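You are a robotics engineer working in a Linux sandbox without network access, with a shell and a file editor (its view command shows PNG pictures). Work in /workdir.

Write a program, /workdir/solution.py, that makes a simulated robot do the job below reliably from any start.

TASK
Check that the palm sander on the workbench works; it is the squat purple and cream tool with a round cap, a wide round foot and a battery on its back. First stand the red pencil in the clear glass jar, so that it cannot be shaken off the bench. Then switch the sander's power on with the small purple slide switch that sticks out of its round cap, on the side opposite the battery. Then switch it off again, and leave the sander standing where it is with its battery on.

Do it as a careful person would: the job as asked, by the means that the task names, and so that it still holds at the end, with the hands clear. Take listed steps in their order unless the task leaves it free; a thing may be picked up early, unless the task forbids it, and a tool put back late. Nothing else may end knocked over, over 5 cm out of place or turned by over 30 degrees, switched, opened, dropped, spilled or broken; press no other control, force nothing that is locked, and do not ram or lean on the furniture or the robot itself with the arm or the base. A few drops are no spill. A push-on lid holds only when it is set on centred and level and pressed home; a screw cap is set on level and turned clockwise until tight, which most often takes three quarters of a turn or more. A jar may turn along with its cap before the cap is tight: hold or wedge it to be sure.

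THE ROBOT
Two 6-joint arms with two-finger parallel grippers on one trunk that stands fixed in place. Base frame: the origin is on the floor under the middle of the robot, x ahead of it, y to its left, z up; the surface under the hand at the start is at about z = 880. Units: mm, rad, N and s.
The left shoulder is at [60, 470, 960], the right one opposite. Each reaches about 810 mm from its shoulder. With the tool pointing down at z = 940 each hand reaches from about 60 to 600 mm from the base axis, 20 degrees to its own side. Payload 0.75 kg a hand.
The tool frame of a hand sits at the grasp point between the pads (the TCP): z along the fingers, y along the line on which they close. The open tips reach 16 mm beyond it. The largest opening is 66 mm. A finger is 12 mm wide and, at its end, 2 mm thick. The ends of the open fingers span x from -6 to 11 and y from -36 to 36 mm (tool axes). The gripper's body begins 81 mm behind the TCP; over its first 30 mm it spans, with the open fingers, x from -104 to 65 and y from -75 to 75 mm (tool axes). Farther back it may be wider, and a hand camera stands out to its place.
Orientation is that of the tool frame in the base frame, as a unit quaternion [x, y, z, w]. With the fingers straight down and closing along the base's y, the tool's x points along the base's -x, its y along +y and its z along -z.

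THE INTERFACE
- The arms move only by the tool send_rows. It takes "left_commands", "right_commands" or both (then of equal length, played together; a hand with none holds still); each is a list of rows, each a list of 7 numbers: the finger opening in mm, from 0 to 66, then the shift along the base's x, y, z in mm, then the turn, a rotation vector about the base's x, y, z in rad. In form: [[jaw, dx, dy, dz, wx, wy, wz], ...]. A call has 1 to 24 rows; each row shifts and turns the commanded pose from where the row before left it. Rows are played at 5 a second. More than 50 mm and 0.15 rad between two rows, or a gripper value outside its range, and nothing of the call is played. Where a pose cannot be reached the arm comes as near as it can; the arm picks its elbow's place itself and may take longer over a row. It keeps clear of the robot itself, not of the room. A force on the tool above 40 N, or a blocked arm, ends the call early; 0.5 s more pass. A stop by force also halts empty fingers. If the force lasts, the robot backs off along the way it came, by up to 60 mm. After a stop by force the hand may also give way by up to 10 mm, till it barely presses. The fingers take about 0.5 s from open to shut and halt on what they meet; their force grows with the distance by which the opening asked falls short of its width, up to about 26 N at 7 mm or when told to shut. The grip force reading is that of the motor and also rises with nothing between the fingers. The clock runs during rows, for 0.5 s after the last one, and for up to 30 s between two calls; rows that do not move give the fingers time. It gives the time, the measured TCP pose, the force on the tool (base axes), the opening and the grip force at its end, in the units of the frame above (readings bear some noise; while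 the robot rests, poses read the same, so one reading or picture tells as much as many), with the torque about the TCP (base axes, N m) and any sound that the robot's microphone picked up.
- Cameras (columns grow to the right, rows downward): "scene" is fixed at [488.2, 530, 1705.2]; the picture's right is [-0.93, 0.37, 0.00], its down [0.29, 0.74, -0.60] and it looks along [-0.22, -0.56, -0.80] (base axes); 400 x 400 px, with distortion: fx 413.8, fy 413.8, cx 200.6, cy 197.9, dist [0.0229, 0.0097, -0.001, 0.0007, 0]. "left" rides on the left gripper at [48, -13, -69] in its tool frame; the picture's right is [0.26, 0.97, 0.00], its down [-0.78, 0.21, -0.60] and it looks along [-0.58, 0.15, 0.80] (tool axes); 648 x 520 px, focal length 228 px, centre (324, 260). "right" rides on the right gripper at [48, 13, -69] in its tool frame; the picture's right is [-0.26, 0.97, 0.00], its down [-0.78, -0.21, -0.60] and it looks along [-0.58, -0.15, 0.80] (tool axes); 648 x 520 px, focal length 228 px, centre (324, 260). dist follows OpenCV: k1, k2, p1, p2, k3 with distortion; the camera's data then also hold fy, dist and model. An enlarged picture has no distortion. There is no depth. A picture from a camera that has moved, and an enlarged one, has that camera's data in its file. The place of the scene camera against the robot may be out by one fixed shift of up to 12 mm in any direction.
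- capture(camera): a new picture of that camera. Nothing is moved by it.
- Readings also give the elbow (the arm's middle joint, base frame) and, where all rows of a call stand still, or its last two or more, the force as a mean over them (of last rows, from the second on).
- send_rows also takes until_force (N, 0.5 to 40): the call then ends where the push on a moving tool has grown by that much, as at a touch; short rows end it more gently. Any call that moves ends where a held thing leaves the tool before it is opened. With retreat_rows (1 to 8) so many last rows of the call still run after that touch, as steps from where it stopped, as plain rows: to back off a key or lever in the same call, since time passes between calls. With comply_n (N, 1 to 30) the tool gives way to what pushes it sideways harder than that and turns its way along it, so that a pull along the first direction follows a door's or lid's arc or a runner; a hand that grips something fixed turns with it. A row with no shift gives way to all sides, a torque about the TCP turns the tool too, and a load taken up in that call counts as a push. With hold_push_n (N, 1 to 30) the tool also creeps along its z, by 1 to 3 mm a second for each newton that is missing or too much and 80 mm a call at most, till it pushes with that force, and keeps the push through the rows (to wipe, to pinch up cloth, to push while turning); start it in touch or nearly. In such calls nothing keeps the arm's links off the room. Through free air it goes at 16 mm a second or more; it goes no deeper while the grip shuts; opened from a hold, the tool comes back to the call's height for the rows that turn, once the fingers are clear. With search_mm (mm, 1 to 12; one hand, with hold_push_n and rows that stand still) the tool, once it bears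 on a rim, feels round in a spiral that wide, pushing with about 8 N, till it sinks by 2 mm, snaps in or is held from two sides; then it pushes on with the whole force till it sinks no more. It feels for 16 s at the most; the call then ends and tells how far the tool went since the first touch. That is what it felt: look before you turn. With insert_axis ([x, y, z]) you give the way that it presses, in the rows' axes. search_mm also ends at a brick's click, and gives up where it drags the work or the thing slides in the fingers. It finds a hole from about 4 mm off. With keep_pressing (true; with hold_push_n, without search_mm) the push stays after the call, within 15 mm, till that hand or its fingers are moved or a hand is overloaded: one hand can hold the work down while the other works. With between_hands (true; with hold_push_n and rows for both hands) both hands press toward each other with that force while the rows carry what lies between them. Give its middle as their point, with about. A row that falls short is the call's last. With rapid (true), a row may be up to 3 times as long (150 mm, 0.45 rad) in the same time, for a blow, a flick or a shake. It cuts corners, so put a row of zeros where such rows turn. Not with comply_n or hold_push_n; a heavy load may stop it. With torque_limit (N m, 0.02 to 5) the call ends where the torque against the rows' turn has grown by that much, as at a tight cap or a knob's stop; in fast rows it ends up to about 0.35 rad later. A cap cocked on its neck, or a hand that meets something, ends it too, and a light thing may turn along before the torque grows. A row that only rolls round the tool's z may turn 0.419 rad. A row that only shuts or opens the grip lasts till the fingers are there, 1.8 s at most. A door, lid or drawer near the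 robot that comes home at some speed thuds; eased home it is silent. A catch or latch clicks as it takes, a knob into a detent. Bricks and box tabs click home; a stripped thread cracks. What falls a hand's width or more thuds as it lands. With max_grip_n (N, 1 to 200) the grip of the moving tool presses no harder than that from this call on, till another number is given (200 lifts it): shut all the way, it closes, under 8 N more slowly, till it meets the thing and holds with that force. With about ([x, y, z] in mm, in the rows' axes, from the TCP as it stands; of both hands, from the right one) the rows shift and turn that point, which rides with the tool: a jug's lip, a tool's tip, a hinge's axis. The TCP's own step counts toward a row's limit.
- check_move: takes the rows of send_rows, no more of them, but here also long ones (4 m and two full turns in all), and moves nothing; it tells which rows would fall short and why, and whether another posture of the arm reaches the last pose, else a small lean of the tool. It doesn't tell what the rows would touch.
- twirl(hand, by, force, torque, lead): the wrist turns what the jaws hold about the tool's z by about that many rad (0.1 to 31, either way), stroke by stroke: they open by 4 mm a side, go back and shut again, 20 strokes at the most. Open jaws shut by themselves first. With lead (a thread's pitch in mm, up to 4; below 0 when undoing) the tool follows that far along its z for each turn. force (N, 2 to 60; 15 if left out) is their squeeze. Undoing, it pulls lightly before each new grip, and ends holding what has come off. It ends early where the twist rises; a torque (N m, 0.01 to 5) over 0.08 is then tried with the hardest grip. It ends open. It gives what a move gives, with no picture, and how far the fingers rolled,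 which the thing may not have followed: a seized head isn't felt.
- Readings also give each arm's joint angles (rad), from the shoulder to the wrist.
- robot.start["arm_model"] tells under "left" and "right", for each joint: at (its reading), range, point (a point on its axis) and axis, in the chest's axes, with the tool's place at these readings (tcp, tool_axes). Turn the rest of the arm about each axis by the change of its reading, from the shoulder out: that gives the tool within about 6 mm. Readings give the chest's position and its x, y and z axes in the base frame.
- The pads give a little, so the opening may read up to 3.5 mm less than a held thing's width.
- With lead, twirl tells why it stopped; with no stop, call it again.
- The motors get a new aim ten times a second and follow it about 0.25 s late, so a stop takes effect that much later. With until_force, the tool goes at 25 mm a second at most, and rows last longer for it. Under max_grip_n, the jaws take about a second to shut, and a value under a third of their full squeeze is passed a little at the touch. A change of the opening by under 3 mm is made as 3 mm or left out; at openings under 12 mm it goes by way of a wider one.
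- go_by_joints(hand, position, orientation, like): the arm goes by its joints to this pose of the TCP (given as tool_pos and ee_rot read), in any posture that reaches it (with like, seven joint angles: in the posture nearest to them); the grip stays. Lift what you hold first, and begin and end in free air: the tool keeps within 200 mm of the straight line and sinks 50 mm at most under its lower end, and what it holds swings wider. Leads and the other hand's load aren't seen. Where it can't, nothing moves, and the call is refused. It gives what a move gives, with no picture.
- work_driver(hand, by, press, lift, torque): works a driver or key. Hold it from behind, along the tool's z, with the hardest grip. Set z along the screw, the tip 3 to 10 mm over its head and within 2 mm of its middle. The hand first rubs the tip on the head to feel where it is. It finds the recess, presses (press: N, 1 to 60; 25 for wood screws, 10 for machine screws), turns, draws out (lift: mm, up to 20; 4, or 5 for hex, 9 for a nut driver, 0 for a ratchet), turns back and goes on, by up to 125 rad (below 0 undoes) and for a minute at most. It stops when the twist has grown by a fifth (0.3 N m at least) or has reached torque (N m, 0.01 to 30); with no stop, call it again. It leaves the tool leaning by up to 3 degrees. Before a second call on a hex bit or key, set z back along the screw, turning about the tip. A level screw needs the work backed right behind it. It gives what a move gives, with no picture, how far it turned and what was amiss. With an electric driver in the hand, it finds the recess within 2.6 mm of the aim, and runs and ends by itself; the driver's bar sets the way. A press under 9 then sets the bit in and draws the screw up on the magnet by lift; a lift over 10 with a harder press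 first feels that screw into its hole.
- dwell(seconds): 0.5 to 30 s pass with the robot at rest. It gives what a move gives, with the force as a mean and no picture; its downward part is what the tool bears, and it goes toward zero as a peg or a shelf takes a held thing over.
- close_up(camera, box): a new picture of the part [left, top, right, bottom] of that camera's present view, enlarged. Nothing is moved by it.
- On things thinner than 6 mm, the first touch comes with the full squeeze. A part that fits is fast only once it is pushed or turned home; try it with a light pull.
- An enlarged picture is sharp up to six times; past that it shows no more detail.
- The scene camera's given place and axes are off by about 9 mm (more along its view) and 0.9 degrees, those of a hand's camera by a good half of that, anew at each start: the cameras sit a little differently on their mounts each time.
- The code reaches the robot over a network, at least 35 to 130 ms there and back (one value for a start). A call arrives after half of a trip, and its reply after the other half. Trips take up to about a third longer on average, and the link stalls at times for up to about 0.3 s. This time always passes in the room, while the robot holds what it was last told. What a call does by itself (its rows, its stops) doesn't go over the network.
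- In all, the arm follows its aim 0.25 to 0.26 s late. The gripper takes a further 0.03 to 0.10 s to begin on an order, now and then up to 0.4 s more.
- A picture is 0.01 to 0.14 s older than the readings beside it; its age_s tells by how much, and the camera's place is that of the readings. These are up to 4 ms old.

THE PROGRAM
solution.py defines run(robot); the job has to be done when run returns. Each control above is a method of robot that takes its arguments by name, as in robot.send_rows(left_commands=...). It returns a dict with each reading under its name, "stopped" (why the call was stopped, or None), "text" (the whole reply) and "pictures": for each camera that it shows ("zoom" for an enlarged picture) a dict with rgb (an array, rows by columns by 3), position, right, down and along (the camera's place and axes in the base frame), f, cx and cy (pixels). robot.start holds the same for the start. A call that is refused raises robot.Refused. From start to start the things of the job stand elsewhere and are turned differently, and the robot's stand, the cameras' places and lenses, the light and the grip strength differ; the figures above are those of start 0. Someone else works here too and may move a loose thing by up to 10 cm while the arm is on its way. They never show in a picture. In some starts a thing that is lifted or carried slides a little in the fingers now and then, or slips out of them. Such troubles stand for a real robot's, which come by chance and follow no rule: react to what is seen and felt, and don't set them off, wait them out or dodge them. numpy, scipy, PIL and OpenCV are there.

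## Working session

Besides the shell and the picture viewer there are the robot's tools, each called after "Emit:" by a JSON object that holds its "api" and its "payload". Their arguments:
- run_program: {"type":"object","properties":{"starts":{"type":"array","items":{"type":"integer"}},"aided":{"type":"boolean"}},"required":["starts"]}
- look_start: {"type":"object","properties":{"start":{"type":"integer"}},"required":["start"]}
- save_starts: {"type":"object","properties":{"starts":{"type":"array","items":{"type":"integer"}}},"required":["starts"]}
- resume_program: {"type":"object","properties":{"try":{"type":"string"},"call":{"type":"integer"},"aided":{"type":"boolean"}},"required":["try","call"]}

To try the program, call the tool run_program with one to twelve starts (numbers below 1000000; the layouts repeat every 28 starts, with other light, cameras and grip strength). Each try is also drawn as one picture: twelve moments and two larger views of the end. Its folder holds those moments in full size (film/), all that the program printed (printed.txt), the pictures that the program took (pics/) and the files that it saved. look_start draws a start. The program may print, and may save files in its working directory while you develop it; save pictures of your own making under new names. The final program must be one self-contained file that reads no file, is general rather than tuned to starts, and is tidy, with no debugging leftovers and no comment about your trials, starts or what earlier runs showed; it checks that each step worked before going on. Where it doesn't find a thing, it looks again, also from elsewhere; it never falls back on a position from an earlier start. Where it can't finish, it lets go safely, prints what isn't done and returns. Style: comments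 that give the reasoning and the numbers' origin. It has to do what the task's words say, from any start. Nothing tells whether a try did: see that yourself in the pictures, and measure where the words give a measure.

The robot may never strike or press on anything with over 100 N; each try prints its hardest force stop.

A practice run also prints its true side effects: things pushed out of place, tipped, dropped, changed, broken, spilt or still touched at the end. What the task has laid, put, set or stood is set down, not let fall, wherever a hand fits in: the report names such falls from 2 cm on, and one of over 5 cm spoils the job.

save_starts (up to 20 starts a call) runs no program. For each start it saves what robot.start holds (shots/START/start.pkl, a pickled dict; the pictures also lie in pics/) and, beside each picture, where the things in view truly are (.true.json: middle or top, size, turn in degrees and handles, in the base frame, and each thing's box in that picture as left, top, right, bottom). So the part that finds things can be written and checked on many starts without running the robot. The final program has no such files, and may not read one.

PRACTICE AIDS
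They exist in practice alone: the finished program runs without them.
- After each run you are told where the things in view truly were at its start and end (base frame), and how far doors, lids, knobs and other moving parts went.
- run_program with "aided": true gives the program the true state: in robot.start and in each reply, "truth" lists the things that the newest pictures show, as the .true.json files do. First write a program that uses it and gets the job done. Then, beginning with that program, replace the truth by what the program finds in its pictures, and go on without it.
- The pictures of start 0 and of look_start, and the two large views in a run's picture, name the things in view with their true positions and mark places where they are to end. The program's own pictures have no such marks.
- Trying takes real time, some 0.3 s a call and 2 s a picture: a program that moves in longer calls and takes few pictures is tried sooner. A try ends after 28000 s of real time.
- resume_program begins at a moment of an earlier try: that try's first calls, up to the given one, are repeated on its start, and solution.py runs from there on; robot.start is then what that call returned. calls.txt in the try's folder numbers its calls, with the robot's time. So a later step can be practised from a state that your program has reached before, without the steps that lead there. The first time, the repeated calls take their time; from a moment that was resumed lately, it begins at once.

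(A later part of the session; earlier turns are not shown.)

```bash
cd /workdir/dev; wc -l m*.py; cat m5_job.py
```

```text
    9 m0_doc.py
  160 m1_geom.py
  243 m2_arm.py
  358 m3_see.py
  348 m4_plan.py
  508 m5_job.py
    5 mk4.py
  150 mock.py
   13 mont.py
 1794 total


# ---------------------------------------------------------------- the job

THINGS = "sander", "jar", "pencil"
# Bench points at which a hand's camera is aimed in turn while something is still missing.
# They cover the left arm's reach from its middle outward, and are mirrored for the right.
SEARCH = [(400, 160), (440, 300), (320, 220), (430, 0), (320, 60), (520, 150), (330, 380),
          (420, -130)]


def within_jar(end, way, slack=0):
    """Whether a pencil with its lower end there (from the jar's underside) and pointing
    down that way is inside the wall and passes through the mouth."""
    crossing = end + way * (JAR_HEIGHT - end[2]) / way[2]
    return (end[2] < JAR_HEIGHT - 5 and np.hypot(*end[:2]) < JAR_RADIUS - 3 + slack
            and np.hypot(*crossing[:2]) < RIM_RADIUS + slack)


class Job:
    """The hand on the jar's side moves the pencil while the other one watches; the one
    with the easier reach then works the switch. The readings put a hand up to 16 mm and
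    6 degrees from where it is, so every last approach is steered by what a camera sees.
    Each step starts from whatever state things are in, so after trouble it is begun anew."""

    def __init__(self, robot):
        self.arms = Arm(robot, "left"), Arm(robot, "right")
        self.holder, self.watcher = self.arms
        self.bench = Bench()
        self.calibrated = set()
        self.picks = []           # the poses at which the pencil has been reached for
        self.hold = None          # how the holder holds the pencil, while it does
        self.carries = 0          # how often it has set out for the jar with this hold
        self.error = np.zeros(3)  # where that hand truly is, less its reading
        self.lookouts = []        # from where the watcher can see the jar
        self.stance = None        # the arm and its pinch, while it stands off from the switch
        self.switched = False     # whether the switch has been touched

    def other(self, arm):
        return self.arms[arm is self.arms[0]]

    # ------------------------------------------------------------ moving through free air

    def route(self, arm, goal, points):
        """How far to rise first and the postures to swing through then, to the goal or
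        above it, so as to pass the things, the other arm and low clutter (under 90 mm).
        Where the reach allows no straight rise, raising the whole arm gains more height."""
        chain, other = arm.chain, self.other(arm)
        balls, last = other.chain.balls(other.q), chain.posture(goal)
        if last is None:
            return None

        def free(start, end, height=90, room=15):
            postures = [start, *chain.path(start, end)]
            poses = [chain.forward(q)[0] for q in postures]
            return (min(pose(points)[:, 2].min() for pose in poses) > BENCH + height
                    and min(between(chain.balls(q), balls) for q in postures) > 15
                    and self.bench.room(poses, points) > room)

        def raisable(q, lift):
            room = min(15, self.bench.room([chain.forward(q)[0]], points) - 1)
            return chain.ease(q + lift) > 0.1 and free(q, q + lift, 20, room)

        heights = sorted(itertools.product((0, 40, 90, 150, 210), repeat=2), key=sum)
        for angle, (rise, drop) in itertools.product((0, 0.2, 0.4), heights):
            start, start_miss = chain.inverse(arm.pose.shifted(rise * UP), arm.q)
            end, end_miss = chain.inverse(goal.shifted(drop * UP), last)
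            lift = np.array([0, -angle, 0, 0, 0, 0])
            if max(start_miss, end_miss) < 1 and free(start + lift, end + lift):
                if not angle:
                    return rise, [end]
                if raisable(start, lift) and raisable(end, lift):
                    return rise, [start + lift, end + lift, end]
        return None

    def travel(self, arm, goal, jaw=None):
        """Go to a pose in free air, by way of the rest pose if there is no straight way.
        A carried pencil gets room to slip, wherever such room can be had."""
        if np.all(np.less(arm.pose.gap(goal), (6, 0.05))) and jaw in (None, arm.jaw):
            return
        hand = hand_points(max(arm.opening, jaw or 0))
        laden = arm is self.holder and self.hold is not None
        loads = [self.hold.sweep(), self.hold.points()] if laden else [np.empty((0, 3))]
        for stop in (goal, arm.rest, goal):
            ways = (self.route(arm, stop, np.concatenate([hand, load])) for load in loads)
            rise, postures = next((way for way in ways if way is not None), (0, None))
            if postures is not None:
                note('travel', arm.side, stop.p, 'rise', rise, len(postures))  # DEV
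                risen = not rise or arm.settle(arm.pose.shifted(rise * UP), within=15)
                arm.jaw = arm.jaw if jaw is None else jaw
                if not (risen and all(map(arm.swing, postures)) and arm.settle(stop, within=4)):
                    why = arm.reply["stopped"] or "something is in the way"
                    raise Trouble("the %s hand did not arrive: %s" % (arm.side, why))
                if stop is goal:
                    return
        raise Trouble("the %s hand finds no free way" % arm.side)

    def calibrate(self, arm):
        if arm in self.calibrated:
            return
        for pose in plain_views(arm.chain, self.bench)[:5]:
            self.travel(arm, pose, 50)
            if arm.find_fingers():
                self.calibrated.add(arm)
                return
        raise Trouble("the %s camera does not see its fingers well" % arm.side)

    # ------------------------------------------------------------ finding the things

    def look_over(self, target, found, mend):
        """Add what the holder's camera shows round a bench point to what is found.
        Returns the move that levels this camera; the last one serves if it sees no sander."""
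        def enlarged(place, span):
            DEBUG['tag'] = 'tile'  # DEV
            view = self.holder.look(mend.inverse()(place), span)
            view.pose = mend @ view.pose
            return view

        DEBUG['tag'] = 'survey'  # DEV
        wide = self.holder.look(target, 960)
        sander = find_sander(wide, target)
        if sander is not None:
            mend = levelling(wide, sander)
            found.sander = found.sander or mend @ sander
            mend = mend.shifted(found.sander.p - mend(sander.p))
        wide.pose = mend @ wide.pose
        # A blurred camera pales thin things; enlarged, a rim is far darker than a ring stain.
        for ring in dark_rings(wide, target, 300, 0.2):
            jar = find_jar(enlarged(ring.p, 150), [ring], 0.3) if found.jar is None else None
            if jar is not None:
                rim = wide.pixel(jar(JAR_HEIGHT * UP))
                found.jar = wide.at_height(rim, BENCH + JAR_HEIGHT) - JAR_HEIGHT * UP
        for aside in (0, -130, 130):
            if found.pencil is None:
                view = enlarged(target + [0, aside, 0], 500) if aside else wide
                found.pencil = find_lying_pencil(view, found)
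        note('survey', found.sander and found.sander.p, found.jar, None if found.pencil is None else found.pencil.mean(0), DEBUG); DEBUG.clear()  # DEV
        return mend

    def survey(self):
        """Find sander, jar and pencil, looking from above and then from the far side.
        If something stays missing, the arms swap parts, so that the other one looks next."""
        found, missing = Bench(), ["a pose to look from"]
        self.travel(self.watcher, self.watcher.rest)
        for forward, lean in ((np.pi, -0.42), (0, -0.1)):
            axes = hand_facing(heading(forward), lean)
            mend = Pose()  # holds for as long as the hand keeps its attitude
            for x, y in SEARCH:
                target = np.array([x, self.holder.chain.sign * y, BENCH])
                poses = (aimed(axes, target, far) for far in (420, 380))
                pose = next((p for p in poses if self.holder.chain.posture(p) is not None), None)
                if pose is None:
                    continue
                self.travel(self.holder, pose, 66)
                mend = self.look_over(target, found, mend)
                missing = [name for name in THINGS if getattr(found, name) is None]
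                if not missing:
                    self.bench = found
                    return
        self.holder, self.watcher = self.watcher, self.holder
        raise Trouble("not found: " + ", ".join(missing))

    # ------------------------------------------------------------ picking the pencil up

    def pencil_again(self, ends, slack):
        """The pencil's ends as the hand's camera sees them now. A difference of more
        than `slack` is not the arm's error: someone has moved it."""
        DEBUG['tag'] = 'hover'  # DEV
        seen = find_lying_pencil(self.holder.look(ends.mean(0), 340), self.bench, ends)
        note('   pencil', None if seen is None else (seen - ends).ravel(), DEBUG); DEBUG.clear()  # DEV
        if seen is None or np.linalg.norm(seen - ends, axis=1).max() > slack:
            raise Trouble("the pencil is no longer where it lay")
        return seen

    def pick_up(self):
        """Pinch the pencil and lift it off the bench."""
        arm = self.holder
        plan = plan_pick(arm.chain, self.bench, self.picks)
        if plan is None:
            raise Trouble("there is no room to take the pencil")
        hold, ends, pull = plan
        note('pick', hold.length, np.degrees(hold.slant), hold.roll, pull)  # DEV
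        self.picks.append(hold.lying(*ends))
        self.travel(arm, hold.lying(*ends).shifted(150 * UP), JAW_WIDE)
        # Look again at each height; the nearer the hand, the less can be its own error.
        for height, slack in ((70, 50), (22, 30), (22, 25), (22, 25)):
            ends = self.pencil_again(ends, slack)
            pose = hold.lying(*ends)
            if arm.pose.gap(pose.shifted(22 * UP))[0] < 6:
                break
            if not arm.settle(pose.shifted(height * UP), within=2, stride=20):
                raise Trouble("the hand has met something above the pencil")
        # The tips must be right on the bench to get below the pencil's middle.
        arm.go(pose.shifted(8 * UP), stride=8)
        arm.press(3, 6)
        note('pressed', arm.pose.p - pose.p)  # DEV
        if arm.pose.p[2] - pose.p[2] > 10 + JAW_WIDE / 2 * abs(hold.roll):  # past the arm's error
            raise Trouble("the hand has met something above the pencil")
        ends = self.pencil_again(ends, 25)
        aside = arm.pose.inverse()(hold.lying(*ends)(Hold.PINCH))[1]
        note('   aside', aside)  # DEV
        if abs(aside) > 9:  # of the 11 mm that the open fingers leave
            raise Trouble("the pencil is not between the fingers")
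        # Close in stages, as a slightly tilted hand has only one of its spread tips down,
        # and softly at first, so that the tips do not ride up over the pencil.
        arm.press(5, 3, jaw=14)
        arm.press(5, 6, jaw=0, max_grip_n=10)
        arm.grip(0, rows=2, max_grip_n=200)
        self.hold, self.carries = hold, 0
        if pull.any():
            raised = arm.pose.shifted(12 * UP)
            arm.go(raised, stride=8)
            arm.settle(raised.shifted(pull), within=3, stride=12)
        arm.go(arm.pose.shifted(40 * UP), stride=10)
        self.check_hold()

    def holding(self):
        if not 3 < self.holder.opening < 10:  # the pads give, so the 8 mm pencil reads about 6
            self.hold = None
        return self.hold is not None

    def check_hold(self):
        if not self.holding():
            raise Trouble("the pencil is not in the fingers")

    def lay_down(self):
        """Lay the pencil in the open. If it has swung round in the fingers, its low end
        touches first, and the hand comes down on an arc that swings it back."""
        arm, held = self.holder, self.hold
        level = Hold(held.length, np.clip(held.slant, -0.4, 0.4))
        ends = plan_lay(arm.chain, self.bench, level)
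        if ends is None:
            raise Trouble("there is no room to lay the pencil down")
        axes, low = level.lying(*ends).R, int(held.slant < level.slant)
        slants = np.linspace(held.slant, level.slant, 2 + int(abs(held.slant - level.slant) / 0.2))
        lowest = [Hold(held.length, slant).points([low * PENCIL_LENGTH])[0] for slant in slants]
        arc = [with_point_at(axes, point, ends[low]) for point in lowest]
        self.travel(self.watcher, self.watcher.rest)
        self.travel(arm, arc[0].shifted(120 * UP))
        for pose in arc:
            arm.go(pose.shifted(14 * UP), stride=15)
        arm.press(2, 8)
        arm.grip(JAW_WIDE)
        self.hold = None

    # ------------------------------------------------------------ standing it in the jar

    def sight(self, place, painted):
        """The pencil's streak from one lookout, in a view that is lined up on the jar's
        rim, for fit_hold; None if either does not show. `painted` is where the lower end
        of the paint and a point above it are expected."""
        bench, mouth = self.bench, self.bench.jar + JAR_HEIGHT * UP
        self.travel(self.watcher, place.pose, 66)
        DEBUG['tag'] = 'watch'  # DEV
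        view = self.watcher.look(mouth + 25 * UP, 440)
        # The jar may have been moved by 100 mm, and the camera is read up to 0.1 rad wrong.
        guesses = dark_rings(view, bench.jar, 150, 0.38, np.arange(-0.12, 0.13, 0.03))
        jar = find_jar(view, guesses, 0.12)
        note('   jar', jar is not None, 'elev', np.degrees(np.arcsin(unit(view.pose.p - mouth)[2])), 'dist', np.linalg.norm(view.pose.p - mouth), DEBUG); DEBUG.clear()  # DEV
        if jar is None:
            return None
        mend = levelling(view, jar)
        moved = mend(jar.p) - bench.jar
        note('   moved', moved, np.degrees(rotvec(mend.R)))  # DEV
        if np.linalg.norm(moved) > 50:  # more than the two arms' errors together
            bench.jar = bench.jar + moved
            raise Trouble("the jar does not stay in its place")
        view.pose = (mend @ view.pose).shifted(-moved)
        (low, high), grain = view.pixel(painted), view.grain(mouth)
        for pixels, width, clear in red_streaks(view, 3 * PENCIL_RADIUS / grain):
            order = np.argsort(pixels @ (high - low))
            lower, upper = pixels[order]
            way = unit(upper - lower)
            # A slip may swing the pencil by 60 degrees; with the arm's error that makes 80 mm.
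            aside = abs((high - lower) @ square_to(way)) * grain
            if way @ unit(high - low) > 0.5 and aside < 80 and width * grain > PENCIL_RADIUS:
                whole = clear[order[0]] and view.shows(lower[None] - 5 * way)[0]
                return view, pixels[order], whole and not bench.hides(view.pose.p, painted[0], 12)
        return None

    def watch(self, tool, hold):
        """Look from two sides. Returns the hold and the hand's error that are seen."""
        painted, sights, useless = tool(hold.points([20, 100])) + self.error, {}, []
        while len(useless) < 6:
            _, pair = best_pair(self.lookouts) or (None, [])
            due = [place for place in pair if place not in sights]
            if due:
                place = min(due, key=lambda place: self.watcher.pose.gap(place.pose)[0])
                sights[place] = self.sight(place, painted)
                if sights[place] is not None:
                    continue
            elif pair:
                both = [sights[place] for place in pair]
                seen, error, misses = fit_hold(both, tool, hold, self.error)
                note('   fit len', seen.length, 'slant', np.degrees(seen.slant), 'swerve', np.degrees(seen.swerve), 'error', error, 'miss', misses, 'end', tool(seen.end) + error - self.bench.jar, [sights[p][2] for p in pair], 'mid', tool(seen.points([86]))[0] + error - self.bench.jar)  # DEV
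                if misses.max() < 5:  # a fifth of the room that the mouth leaves
                    return seen, error
                place, sights = pair[misses.argmax()], {}  # misled, or it slipped meanwhile
            else:
                break
            useless.append(place)  # and the places right beside it will be no better
            self.lookouts = [other for other in self.lookouts if other.pose.gap(place.pose)[0] > 50]
        raise Trouble("the pencil is not seen at the jar")

    def lower_into_jar(self):
        """Bring the pencil's end down to the jar's floor in three stages, each checked,
        and let go of it there."""
        arm, bench, self.error = self.holder, self.bench, np.zeros(3)
        plan = plan_facing(arm.chain, bench, self.hold, find_lookouts(self.watcher.chain, bench))
        if plan is None:
            self.carries = np.inf
            raise Trouble("the pencil cannot be brought to the jar as it is held")
        (angle, self.lookouts), stage = plan, 0
        self.travel(arm, insertion(arm.chain, bench, self.hold, angle)[1][0])
        for _ in range(10):
            self.check_hold()
            self.hold, self.error = self.watch(arm.pose, self.hold)
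            self.check_hold()
            end, way = arm.pose(self.hold.end) + self.error - bench.jar, arm.pose.R @ self.hold.way
            note('stage', stage, end, way)  # DEV
            if stage == 2 and within_jar(end, way) and end[2] < JAR_FLOOR + 18:
                arm.grip(40)
                self.hold = None
                return
            if stage > 0 and not within_jar(end, way):
                arm.go(arm.pose.shifted((HOVER - end[2]) * UP), stride=15)
                stage = 0
                continue
            plan = insertion(arm.chain, bench, self.hold, angle)
            if plan is None:
                raise Trouble("the pencil has slipped far in the fingers")
            poses = [pose.shifted(-self.error) for pose in plan[1]]
            if stage == 0:
                far = arm.pose.gap(poses[0])
                arm.settle(poses[0], within=2, stride=15)
                if far[0] > 30 or far[1] > 0.2:  # the error may change over so long a move
                    continue
            stage = min(stage + 1, 2)
            arm.go(poses[stage], stride=12)
            if stage == 2:
                arm.press(2, 7)
        raise Trouble("the pencil does not go into the jar")

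    def pencil_stands(self):
        """Draw the empty hand back from the jar and see whether the pencil stands in it."""
        arm, bench, self.error = self.holder, self.bench, np.zeros(3)
        bench.jar_filled = True  # perhaps, so give it room
        if bench.distance(arm.pose(TIP)) < 10:
            back = heading(bearing(-arm.pose.R[:, 2] - 0.2 * arm.pose.R[:, 0]))
            arm.go(arm.pose.shifted(60 * back + 30 * UP), stride=15)
        self.travel(arm, arm.rest)
        # It is looked for as if an unseen hand held it upright on the jar's floor.
        standing, floor = Hold(PENCIL_LENGTH / 2, 0), bench.jar + JAR_FLOOR * UP
        tool = with_point_at(hand_facing(heading(0), np.pi / 2), standing.end, floor)
        clear = arm.chain.balls(arm.q)
        self.lookouts = self.lookouts if best_pair(self.lookouts) else [
            place for place in find_lookouts(self.watcher.chain, bench) if place.clear_of(clear)]
        try:
            seen, error = self.watch(tool, standing)
        except Trouble:
            return False
        return within_jar(tool(seen.end) + error - bench.jar, tool.R @ seen.way, 8)

    def stand_pencil(self):
        if self.holding() and self.carries >= 3:  # this hold does not serve, so take a new one
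            self.lay_down()
            self.lookouts = []
        if not self.holding():
            if self.lookouts and self.pencil_stands():  # it was last at the jar
                return
            self.survey()
            self.lookouts = []
            if self.holder.chain.sign * self.bench.jar[1] < 0:
                self.holder, self.watcher = self.watcher, self.holder
                self.travel(self.watcher, self.watcher.rest)
            self.calibrate(self.holder)
            self.pick_up()
        self.carries += 1
        self.travel(self.watcher, self.watcher.rest)
        self.lower_into_jar()
        if not self.pencil_stands():
            raise Trouble("the pencil did not stay in the jar")

    # ------------------------------------------------------------ the switch

    def face_switch(self):
        """Find the sander from some way off, as it may have been moved meanwhile, and
        stand off from its switch. Returns the arm and the pose that will pinch that."""
        sander = self.bench.sander
        arm = max(self.arms, key=lambda arm: plan_switch(arm.chain, sander)[0])
        self.travel(self.other(arm), self.other(arm).rest)
        self.calibrate(arm)
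        toward = bearing(-sander.R[:, 0])
        for turn, lean in itertools.product((0, -0.5, 0.5, -1.2, 1.2, -2, 2), (0.25, 0.6)):
            pose = aimed(hand_facing(heading(toward + turn), lean), sander([0, 0, 70]), 330, 0.15)
            if arm.chain.posture(pose) is None:
                continue
            self.travel(arm, pose, 66)
            DEBUG['tag'] = 'sander far'  # DEV
            view = arm.look(sander([0, 0, 70]), 480)
            seen = find_sander(view, np.r_[sander.p[:2], BENCH])
            note('   sander', seen and (seen.p, np.degrees(rotvec(seen.R))), DEBUG); DEBUG.clear()  # DEV
            if seen is not None:
                self.bench.sander = levelling(view, seen) @ seen
                _, pinch = plan_switch(arm.chain, self.bench.sander)
                if pinch is None:
                    raise Trouble("the switch is out of reach")
                self.travel(arm, self.bench.sander @ pinch.shifted(STAND_OFF), 66)
                return arm, pinch
        raise Trouble("the sander is not found again")

    def sander_again(self, arm):
        """Find the sander in this hand's picture, where it was; returns that view."""
        sander = self.bench.sander
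        DEBUG['tag'] = 'sander'  # DEV
        view = arm.look(sander([15, 0, 100]), 210)
        seen = fit_sander(view, sander) or find_sander(view, np.r_[sander.p[:2], BENCH])
        note('   sander', seen and (seen.p, np.degrees(rotvec(seen.R)), 'tip', seen.inverse()(arm.pose(TIP))), DEBUG); DEBUG.clear()  # DEV
        if seen is None or sander.gap(seen)[0] > 40:
            raise Trouble("the sander is no longer where it stood")
        self.bench.sander = seen
        return view

    def running(self, arm):
        lit = lamp_lit(self.sander_again(arm), self.bench.sander)
        note('lamp', lit, DEBUG); DEBUG.clear()  # DEV
        return lit

    def slide_switch(self, arm, pinch, on):
        """Pinch the switch and push it over; the hand ends standing off from it again."""
        bench, pinch = self.bench, pinch.shifted([0, SWITCH_Y[not on], 0])
        try:
            for by in ([7, 0, 22], [2.5, 0, 7], *np.zeros((4, 3))):
                goal = bench.sander @ pinch.shifted(by)
                if not arm.settle(goal, within=1.2, stride=10, jaw=JAW_WIDE):
                    raise Trouble("the hand has met the sander")
                self.sander_again(arm)
                off = (bench.sander.inverse() @ arm.pose)(TIP) - pinch(TIP)
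                if np.all(np.abs(off) < [1, 2.5, 2.5]):  # depth matters most: 2 mm to the cap
                    break
            start, way = arm.pose, heading(bearing(bench.sander.R[:, 1])) * (1 if on else -1)
            self.switched = True
            arm.grip(0, rows=2, max_grip_n=20)
            note('pinch', arm.opening, off)  # DEV
            if not 12 < arm.opening < 18:  # 16 mm, less the pads' give
                raise Trouble("the switch is not in the fingers")
            # Bearing down adds to the friction that keeps the sander from turning. The switch
            # clicks within its 9 mm; beyond 12 mm the hand would only be dragging the sander.
            for rows, step in [(4, 0)] + [(1, 3)] * 9:
                pushed = arm.press(6, rows, step * way)
                note('   slide', start.inverse().R @ (arm.pose.p - start.p), [l for l in arm.reply['text'].split('\n') if l.startswith('heard')], [t.get('now') for t in arm.reply.get('truth', []) if t['name'] == 'sander switch'])  # DEV
                if not pushed or "click" in arm.reply["text"] or (arm.pose.p - start.p) @ way > 12:
                    break
        finally:
            arm.grip(JAW_WIDE)
            arm.settle(bench.sander @ pinch.shifted(0.4 * STAND_OFF), within=4, stride=10)
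            arm.settle(bench.sander @ pinch.shifted(STAND_OFF), within=4, jaw=66)

    def set_power(self, on):
        stance, self.stance = self.stance, None  # after trouble, start from afar again
        arm, pinch = stance or self.face_switch()
        if self.running(arm) != on:
            self.slide_switch(arm, pinch, on)
            if self.running(arm) != on:
                raise Trouble("the lamp does not follow the switch")
        self.stance = arm, pinch

    def leave_safe(self):
        """When giving up: no pencil left in the hand, no sander left running."""
        if self.holding():
            self.lay_down()
        if self.switched:
            self.set_power(False)

    def withdraw(self):
        for arm in self.arms:
            self.travel(arm, arm.rest)


def attempt(robot, step, times):
    """Do a step, beginning anew after trouble, a refused call or a fit that had nothing
    to go on (a ValueError). Returns the last of these, or None if it is done."""
    trouble = None
    for _ in range(times):
        try:
            step()
            return None
        except (Trouble, robot.Refused, ValueError) as raised:
            trouble = raised
            print("Setback: %s." % trouble)
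            note('TROUBLE', trouble)  # DEV
    return trouble


def run(robot):
    job = Job(robot)
    steps = [("stand the pencil in the jar", job.stand_pencil),
             ("switch the sander on", lambda: job.set_power(True)),
             ("switch the sander off", lambda: job.set_power(False))]
    for number, (_, step) in enumerate(steps):
        trouble = attempt(robot, step, 10)
        if trouble is not None:
            print("Not done: %s (%s)." % ("; ".join(name for name, _ in steps[number:]), trouble))
            attempt(robot, job.leave_safe, 2)
            break
    trouble = attempt(robot, job.withdraw, 2)
    if trouble is not None:
        print("Not done: draw the hands back (%s)." % trouble)
```

```bash
cd /workdir/dev; cat m4_plan.py; cat m0_doc.py
```

```text
# ---------------------------------------------------------------- room for the hand

# Blocks that enclose a gripper more closely, as (low, high) corners in the tool frame:
# rail, camera, its stalk, side housing, its stalk, motor and wrist.
HAND_BLOCKS = [((-19, -75, -100), (25, 75, -74)), ((42, -25, -90), (66, 25, -64)),
               ((25, -19, -88), (42, 19, -76)), ((-104, -26, -135), (-55, 26, -86)),
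               ((-55, -12, -125), (-30, 12, -100)), ((-32, -22, -140), (25, 22, -100)),
               ((-38, -38, -235), (38, 38, -140))]
EYE = np.array([48.0, 0.0, -69.0])  # about where either hand's camera sits
JAW_WIDE = 30.0  # leaves 11 mm each side of the pencil and 7 mm each side of the switch
HOVER = JAR_HEIGHT + 45  # for the pencil's end: 20 mm of slip and 25 mm of the arm's error
STAND_OFF = np.array([30, 0, 65])  # from the pinch of the switch to where the lamp is read


def block(low, high, step=16):
    grid = [np.linspace(a, b, int((b - a) / step) + 2) for a, b in zip(low, high)]
    points = np.stack(np.meshgrid(*grid), -1).reshape(-1, 3)
    return points[np.any((points == low) | (points == high), axis=1)]


HAND = np.concatenate([block(*b) for b in HAND_BLOCKS])


def hand_points(opening):
    depths = np.arange(16, -75, -9)
    return np.concatenate([HAND] + [finger_points(opening, side, depths) for side in (1, -1)])


def outside(*excess):
    """Signed distance to a box or cylinder, from how far each bound is passed."""
    excess = np.stack(excess)
    return np.linalg.norm(np.maximum(excess, 0), axis=0) + np.minimum(excess.max(0), 0)


class Bench:
    """Where the things of the job were last seen; None for what was not."""

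    def __init__(self):
        self.sander = None  # its pose
        self.jar = None     # the middle of its underside
        self.pencil = None  # its two ends, while it lies on the bench
        self.jar_filled = False

    def to_sander(self, points):
        if self.sander is None:
            return np.full(points.shape[:-1], 200.0)
        x, y, z = np.moveaxis(self.sander.inverse()(points), -1, 0)
        r = np.hypot(x, y)
        return np.min([outside(r - 62, z - 15), outside(r - 52, z - 30), outside(r - 45, z - 142),
                       outside(abs(x + 68) - 33, abs(y) - 36, abs(z - 92) - 56),  # battery
                       outside(abs(x) - 12, abs(y - 45) - 22, z - 45)], axis=0)   # dust port

    def distance(self, points):
        """From each point to the nearer of sander and jar."""
        if self.jar is None:
            return self.to_sander(points)
        # A pencil leaning in the jar reaches about 65 mm from its axis, on any side.
        radius = 65 if self.jar_filled else JAR_RADIUS
        height = JAR_FLOOR + PENCIL_LENGTH if self.jar_filled else JAR_HEIGHT
        x, y, z = np.moveaxis(points - self.jar, -1, 0)
        return np.minimum(self.to_sander(points), outside(np.hypot(x, y) - radius, z - height))

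    def hides(self, eye, points, margin=5):
        """Whether the sander stands between the eye and each of these points."""
        return self.to_sander(np.linspace(points, eye, 40)).min(0) < margin

    def astray(self, points):
        """How far points reach off the strip of bench that is known to be solid and bare.
        It runs sideways under the sander, between the front edge and the other tools."""
        ahead = np.asarray(points)[..., 0] - self.sander.p[0]
        return np.max(np.maximum(np.maximum(ahead - 90, -150 - ahead), 0))

    def room(self, poses, points):
        """The least clearance of these tool points over these poses. A point's place
        is the less sure the farther it is from the tips: 0.06 per mm covers 3.5 degrees."""
        doubt = 0.06 * np.linalg.norm(points - TIP, axis=1)
        return min(np.min(self.distance(pose(points)) - doubt) for pose in poses)


def with_point_at(axes, point, place):
    """The tool pose with these axes that puts a tool point at a place."""
    return Pose(place - axes @ point, axes)


def aimed(axes, target, distance, angle=0.2, aside=0.0):
    """The pose with these axes whose camera has the target that far away, `angle` rad
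    from the fingers' direction and `aside` rad to one side. The view is free from -0.2
    to 0.45 rad; the finger tips show at 0.49."""
    aim = EYE + distance * unit([-np.sin(angle), np.tan(aside), np.cos(angle)])
    return with_point_at(axes, aim, target)


# ---------------------------------------------------------------- ways to hold the pencil


class Hold:
    """The pencil in the fingers, pinched `length` mm from its lower end. That end points
    to the camera's side and `slant` rad ahead, so that the hand can stay above the jar;
    `swerve` is how far it points out of the fingers' plane. Between things that stand
    close, the hand is tipped by `roll` about the lying pencil."""

    PINCH = TIP - [0, 0, PENCIL_RADIUS]

    def __init__(self, length, slant, swerve=0.0, roll=0.0):
        self.length, self.slant, self.swerve, self.roll = length, slant, swerve, roll
        self.way = unit([np.cos(slant), swerve, np.sin(slant)])
        self.end = self.PINCH + length * self.way

    def points(self, distances=np.linspace(0, PENCIL_LENGTH, 18)):
        """Tool points that far up the pencil from its lower end."""
        return self.end - np.outer(distances, self.way)

    def sweep(self):
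        """Where the pencil may be after a slip: 20 mm out and 0.4 rad round."""
        return np.concatenate([Hold(self.length + 20, self.slant + turn).points()
                               for turn in (-0.4, 0, 0.4)])

    def lying(self, lower, upper):
        """The tool pose at which the pencil so held lies level between these ends."""
        along = unit(upper - lower)
        axes = rot(self.roll * along) @ hand_facing(along, -self.slant)
        return with_point_at(axes, self.end, lower)


def pick_worth(chain, bench, hold, ends, least=3):
    """How good that hold on the bench and the way down to it are. None if they are out of
    reach, have less room than `least`, or show the camera under 30 mm of the paint."""
    pose, paint = hold.lying(*ends), np.linspace(*ends, 35)[4:-4]  # points 5 mm apart
    path = [pose.shifted(height * UP) for height in (150, 100, 60, 30, 0)]
    room = min(bench.room(path, hand_points(JAW_WIDE)), pose(HAND)[:, 2].min() - BENCH - 12)
    postures = chain.follow(path[::2]) if room > least else None
    if postures is None:
        return None
    seen = 60
    for above in path[::4]:
        x, _, z = (above.inverse()(paint) - EYE).T
        seen = min(seen, 5 * np.sum((x < 0.15 * z) & ~bench.hides(above(EYE), paint, 0)))
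    # Worths only rank the choices. They count in mm of room, which matters less past 10.
    worth = np.interp(room, [-6, 3, 10, 25], [-25, 3, 10, 16])
    worth += 30 * min(*map(chain.ease, postures), 0.5) + 0.5 * seen - 0.5 * bench.astray(pose(TIP))
    # A pencil that came loose would swing about the pinch and fly on past its upper end
    # by some 50 mm; better that there is bench on that side than the bench's edge.
    worth -= 0.2 * bench.astray(pose(hold.points([PENCIL_LENGTH + 50])))
    return worth if seen >= 30 else None


def way_out(chain, bench, hold, pose):
    """The shortest level pull after which the pinched pencil can be lifted, for it may
    lie under the battery's overhang; None if there is none. What is close to begin with
    must only come no closer."""
    hand, pencil = hand_points(2 * PENCIL_RADIUS), hold.points()
    pulls = [far * heading(angle) for far in (15, 30, 45, 70, 100, 140)
             for angle in np.radians(np.arange(0, 360, 30))]
    hand_room, pencil_room = (bench.room([pose], points) - 1 for points in (hand, pencil))
    for margin, pull in itertools.product((12, 4), [np.zeros(3)] + pulls):
        path = [pose.shifted(share * pull) for share in (0, 0.25, 0.5, 0.75)]
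        path += [pose.shifted(pull + height * UP) for height in (0, 35, 70, 110, 150)]
        if (bench.room(path, pencil) > min(pencil_room, margin)
                and bench.room(path, hand) > min(hand_room, 3)
                and bench.astray(path[-1](pencil)) <= bench.astray(pose(pencil)) + 1
                and chain.follow(path[::4]) is not None):
            return pull
    return None


def plan_pick(chain, bench, failed):
    """The best hold of the lying pencil, its (lower, upper) ends and the pull, or None.
    A long hold lets the hand stay above the jar, and a slant near 0.2 rad still lays the
    whole tip against the pencil. Failing those, any hold serves to fetch it into the open;
    and only then is the allowance for the hand's doubtful place cut into."""
    for_jar = ((155, 145, 135, 125), (0.4, 0.2, 0.0), (0, -0.2, 0.2))  # lengths, slants, rolls
    for_fetching = (np.arange(160, 10, -21), (0.6, 0.4, 0.2, -0.1, -0.4, -0.7),
                    (0, -0.25, 0.25, -0.5, 0.5))
    both_ways = bench.pencil, bench.pencil[::-1]
    for least, choices in itertools.product((3, -6), (for_jar, for_fetching)):
        found = []
        for ends, length, slant, roll in itertools.product(both_ways, *choices):
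            hold = Hold(length, slant, roll=roll)
            worth = pick_worth(chain, bench, hold, ends, least)
            if worth is not None:
                pose = hold.lying(*ends)
                again = sum(np.all(np.less(pose.gap(other), (25, 0.1))) for other in failed)
                flaws = 25 * abs(slant - 0.2) + 35 * abs(roll) + 0.1 * abs(length - 135) + 8 * again
                found.append((worth - flaws, hold, ends))
        for _, hold, ends in sorted(found, key=lambda way: -way[0])[:8]:
            pull = way_out(chain, bench, hold, hold.lying(*ends))
            if pull is not None:
                return hold, ends, pull
    return None


def plan_lay(chain, bench, hold):
    """The (lower, upper) ends of a place in the open where the pencil so held can be
    laid and taken up again, or None."""
    found = []
    for dx, y, angle in itertools.product((-30, -70), np.arange(-100, 451, 50),
                                          np.radians(np.arange(0, 360, 45))):
        middle = np.array([bench.sander.p[0] + dx, chain.sign * y, BENCH + PENCIL_RADIUS])
        ends = middle + np.outer([-1, 1], heading(angle)) * PENCIL_LENGTH / 2
        clear = bench.distance(np.linspace(*ends, 12) + 40 * UP).min() - bench.astray(ends)
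        worth = pick_worth(chain, bench, hold, ends) if clear > 45 else None
        if worth is not None:
            found.append((worth + 0.2 * min(clear, 90), ends))
    return max(found, key=lambda place: place[0])[1] if found else None


def insertion(chain, bench, hold, angle):
    """Poses that stand the held pencil in the jar with the hand facing that way:
    (worth, [over the mouth, just in it, near the floor], postures on the way), or None."""
    forward, depth, found = heading(angle), JAR_HEIGHT - JAR_FLOOR, []
    for tilt in np.radians([0, 8, 16]):
        axes = hand_facing(forward, np.pi / 2 - hold.slant - tilt)
        down = axes @ hold.way
        # The lower end goes in at the middle of the mouth; when it is down, the pencil
        # crosses the jar's axis at half height. The last 15 mm are felt for.
        foot = bench.jar + UP * (JAR_FLOOR + depth / 2) - down * depth / 2 / down[2]
        ends = [bench.jar + HOVER * UP, bench.jar + (JAR_HEIGHT - 25) * UP, foot + 15 * UP]
        poses = [with_point_at(axes, hold.end, end) for end in ends]
        away = poses[2].shifted(-60 * forward + 30 * UP)
        room = bench.room(poses + [poses[2].shifted(-15 * UP), away], hand_points(JAW_WIDE))
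        low = min(poses[2](HAND)[:, 2]) - BENCH
        postures = chain.follow([poses[0], poses[2], away]) if room > 3 and low > 45 else None
        if postures is not None:
            ease, swing = min(map(chain.ease, postures)), np.abs(np.diff(postures, axis=0)).max()
            worth = min(room, 30) + 40 * min(ease, 0.5) - 30 * tilt - 10 * swing
            found.append((worth, poses, postures))
    return max(found, key=lambda way: way[0]) if found else None


def fit_hold(sights, tool, hold, error):
    """The hold and the tool's true offset from its reading that explain the pencil's
    streaks in these views; also the largest miss that is left in each, in mm.
    sights: (view, the streak's lower and upper pixel, whether the lower is the paint's end)."""
    def placed(x):
        return Hold(hold.length + x[3], hold.slant + x[4], hold.swerve + x[5]), error + x[:3]

    def misses(x):
        held, offset = placed(x)
        bare = (PENCIL_LENGTH - PAINT_LENGTH) / 2
        painted, found = tool(held.points([bare, bare + 80])) + offset, []
        for view, pixels, whole in sights:
            low, high = view.pixel(painted)
            off = (pixels - low) * view.grain(painted[0])
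            found += [*(off @ square_to(high - low)), whole * off[0] @ unit(high - low)]
        return np.array(found)

    doubt = np.array([15, 15, 12, 12, 0.3, 0.2])  # against pictures that are good to 2 mm
    x = least_squares(lambda x: np.r_[misses(x) / 2, x / doubt], np.zeros(6), x_scale=doubt).x
    return (*placed(x), np.abs(misses(x)).reshape(-1, 3).max(1))


# ---------------------------------------------------------------- places to look from


class Lookout:
    """A pose from which the free hand's camera sees the jar's mouth."""

    def __init__(self, pose, balls, mouth, worth):
        eye = pose(EYE)
        self.pose, self.balls, self.worth, self.side = pose, balls, worth, bearing(eye - mouth)
        self.sight = np.c_[np.linspace(mouth, eye, 20)[4:], np.full(16, 10)]

    def clear_of(self, balls):
        return between(self.balls, balls) > 40 and between(self.sight, balls) > 0


def find_lookouts(chain, bench):
    """Lookouts within this arm's reach that see past the sander. Near ones are worth more,
    and so are steep ones, from which the rim shows as a wide oval against the bench."""
    mouth = bench.jar + JAR_HEIGHT * UP
    rim, deep = mouth + rings([(RIM_RADIUS, 0)], 8), bench.jar + np.outer([25, 60], UP)
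    hand, found = hand_points(66), []
    for angle, lean, aside, distance in itertools.product(
            np.radians(np.arange(-30, 151, 10)), (0.55, 0.75, 0.9, 1.05), (-0.45, 0, 0.45),
            (320, 380, 440, 500, 560, 620)):
        pose = aimed(hand_facing(heading(-chain.sign * angle), lean), mouth, distance, 0.08, aside)
        q = chain.posture(pose) if pose(HAND)[:, 2].min() > BENCH + 160 else None
        if q is None or bench.hides(pose(EYE), rim, 8).any() or bench.room([pose], hand) < 25:
            continue
        steep = unit(pose(EYE) - mouth)[2]
        worth = (20 * min(chain.ease(q), 0.4) - 0.03 * distance + 60 * min(steep, 0.62)
                 - 4 * bench.hides(pose(EYE), deep).sum() - 4 * abs(aside))
        found.append(Lookout(pose, chain.balls(q), mouth, worth))
    return found


def best_pair(lookouts):
    """Two good lookouts that see the jar from well different sides: (merit, pair), or None."""
    worth, side = np.array([[place.worth, place.side] for place in lookouts]).reshape(-1, 2).T
    cross = np.abs(np.sin(side[:, None] - side))  # at 0.3, depth is a third as sure as width
    merit = np.where(cross > 0.3, worth[:, None] + worth + 40 * np.minimum(cross, 0.85), -np.inf)
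    if not np.isfinite(merit).any():
        return None
    return merit.max(), [lookouts[i] for i in np.unravel_index(merit.argmax(), merit.shape)]


def plan_facing(chain, bench, hold, lookouts):
    """The best way for the holding hand to face at the jar, and the lookouts that it
    leaves free; or None."""
    found = []
    for angle in np.radians(np.arange(-150, 151, 15)):
        way = insertion(chain, bench, hold, angle)
        if way is not None:
            worth, _, postures = way
            balls = np.concatenate([chain.balls(q) for q in postures])
            free = [place for place in lookouts if place.clear_of(balls)]
            pair = best_pair(free)
            if pair is not None:
                found.append((worth + pair[0], angle, free))
    return max(found, key=lambda way: way[0])[1:] if found else None


def plain_views(chain, bench):
    """Poses that have the finger tips against bare bench, the likeliest first. The bench
    is known to run sideways under the sander, and to be bare away from the things."""
    found = []
    for dx, y in itertools.product((-30, -70, 10), np.arange(-500, 501, 40)):
        spot = np.array([bench.sander.p[0] + dx, y, BENCH])
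        pose = aimed(hand_facing(heading(0), 0), spot, 240, 0.49)
        clear = bench.distance(spot + 60 * UP)
        if bench.pencil is not None:
            clear = min(clear, np.linalg.norm(np.linspace(*bench.pencil, 12) - spot, axis=1).min())
        if bench.room([pose], hand_points(66)) > 30 and chain.posture(pose) is not None:
            found.append((min(clear, 130) - 0.3 * abs(dx + 30) - 0.03 * abs(y), pose))
    poses = []
    for _, pose in sorted(found, key=lambda spot: -spot[0]):
        if all(pose.gap(other)[0] > 70 for other in poses):
            poses.append(pose)
    return poses


def plan_switch(chain, sander):
    """How easily this arm works the switch (0 if it cannot), and the pose in the sander's
    frame that pinches the switch were it at y = 0.

    The fingers come from above, leaning 20 degrees toward the cap so that their edges
    run upright past it, or leaning more where that keeps the elbow well bent. The tips'
    corners stay 2 mm off the cap, whose bulge they must pass, and have 4.5 mm of the switch."""
    found = [(0, None)]
    for lean in np.radians([20, 30, 40, 50, 60, 70]):
        corner = np.array([44.5, 0, np.interp(lean, [0.35, 0.9], [115, 122])])
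        pinch = with_point_at(hand_facing(heading(np.pi), lean), [-2, 0, 16], corner)
        postures = chain.follow([sander @ pinch.shifted(STAND_OFF), sander @ pinch])
        if postures is not None:
            found.append((min(*map(chain.ease, postures), 0.47) - 0.05 * lean, pinch))
    return max(found, key=lambda way: way[0])
"""Check a palm sander: stand the red pencil in the glass jar, then switch the sander on
and off again with the slide switch on its cap.

A hand's camera finds sander, jar and pencil by their colour and outline. The arm on the
jar's side pinches the pencil and lowers it to the jar's floor, while the other hand's
camera watches from two sides. Then a hand pinches the switch and slides it over and back;
the power lamp on the cap tells whether that worked. Units are mm, rad and N.
"""
```

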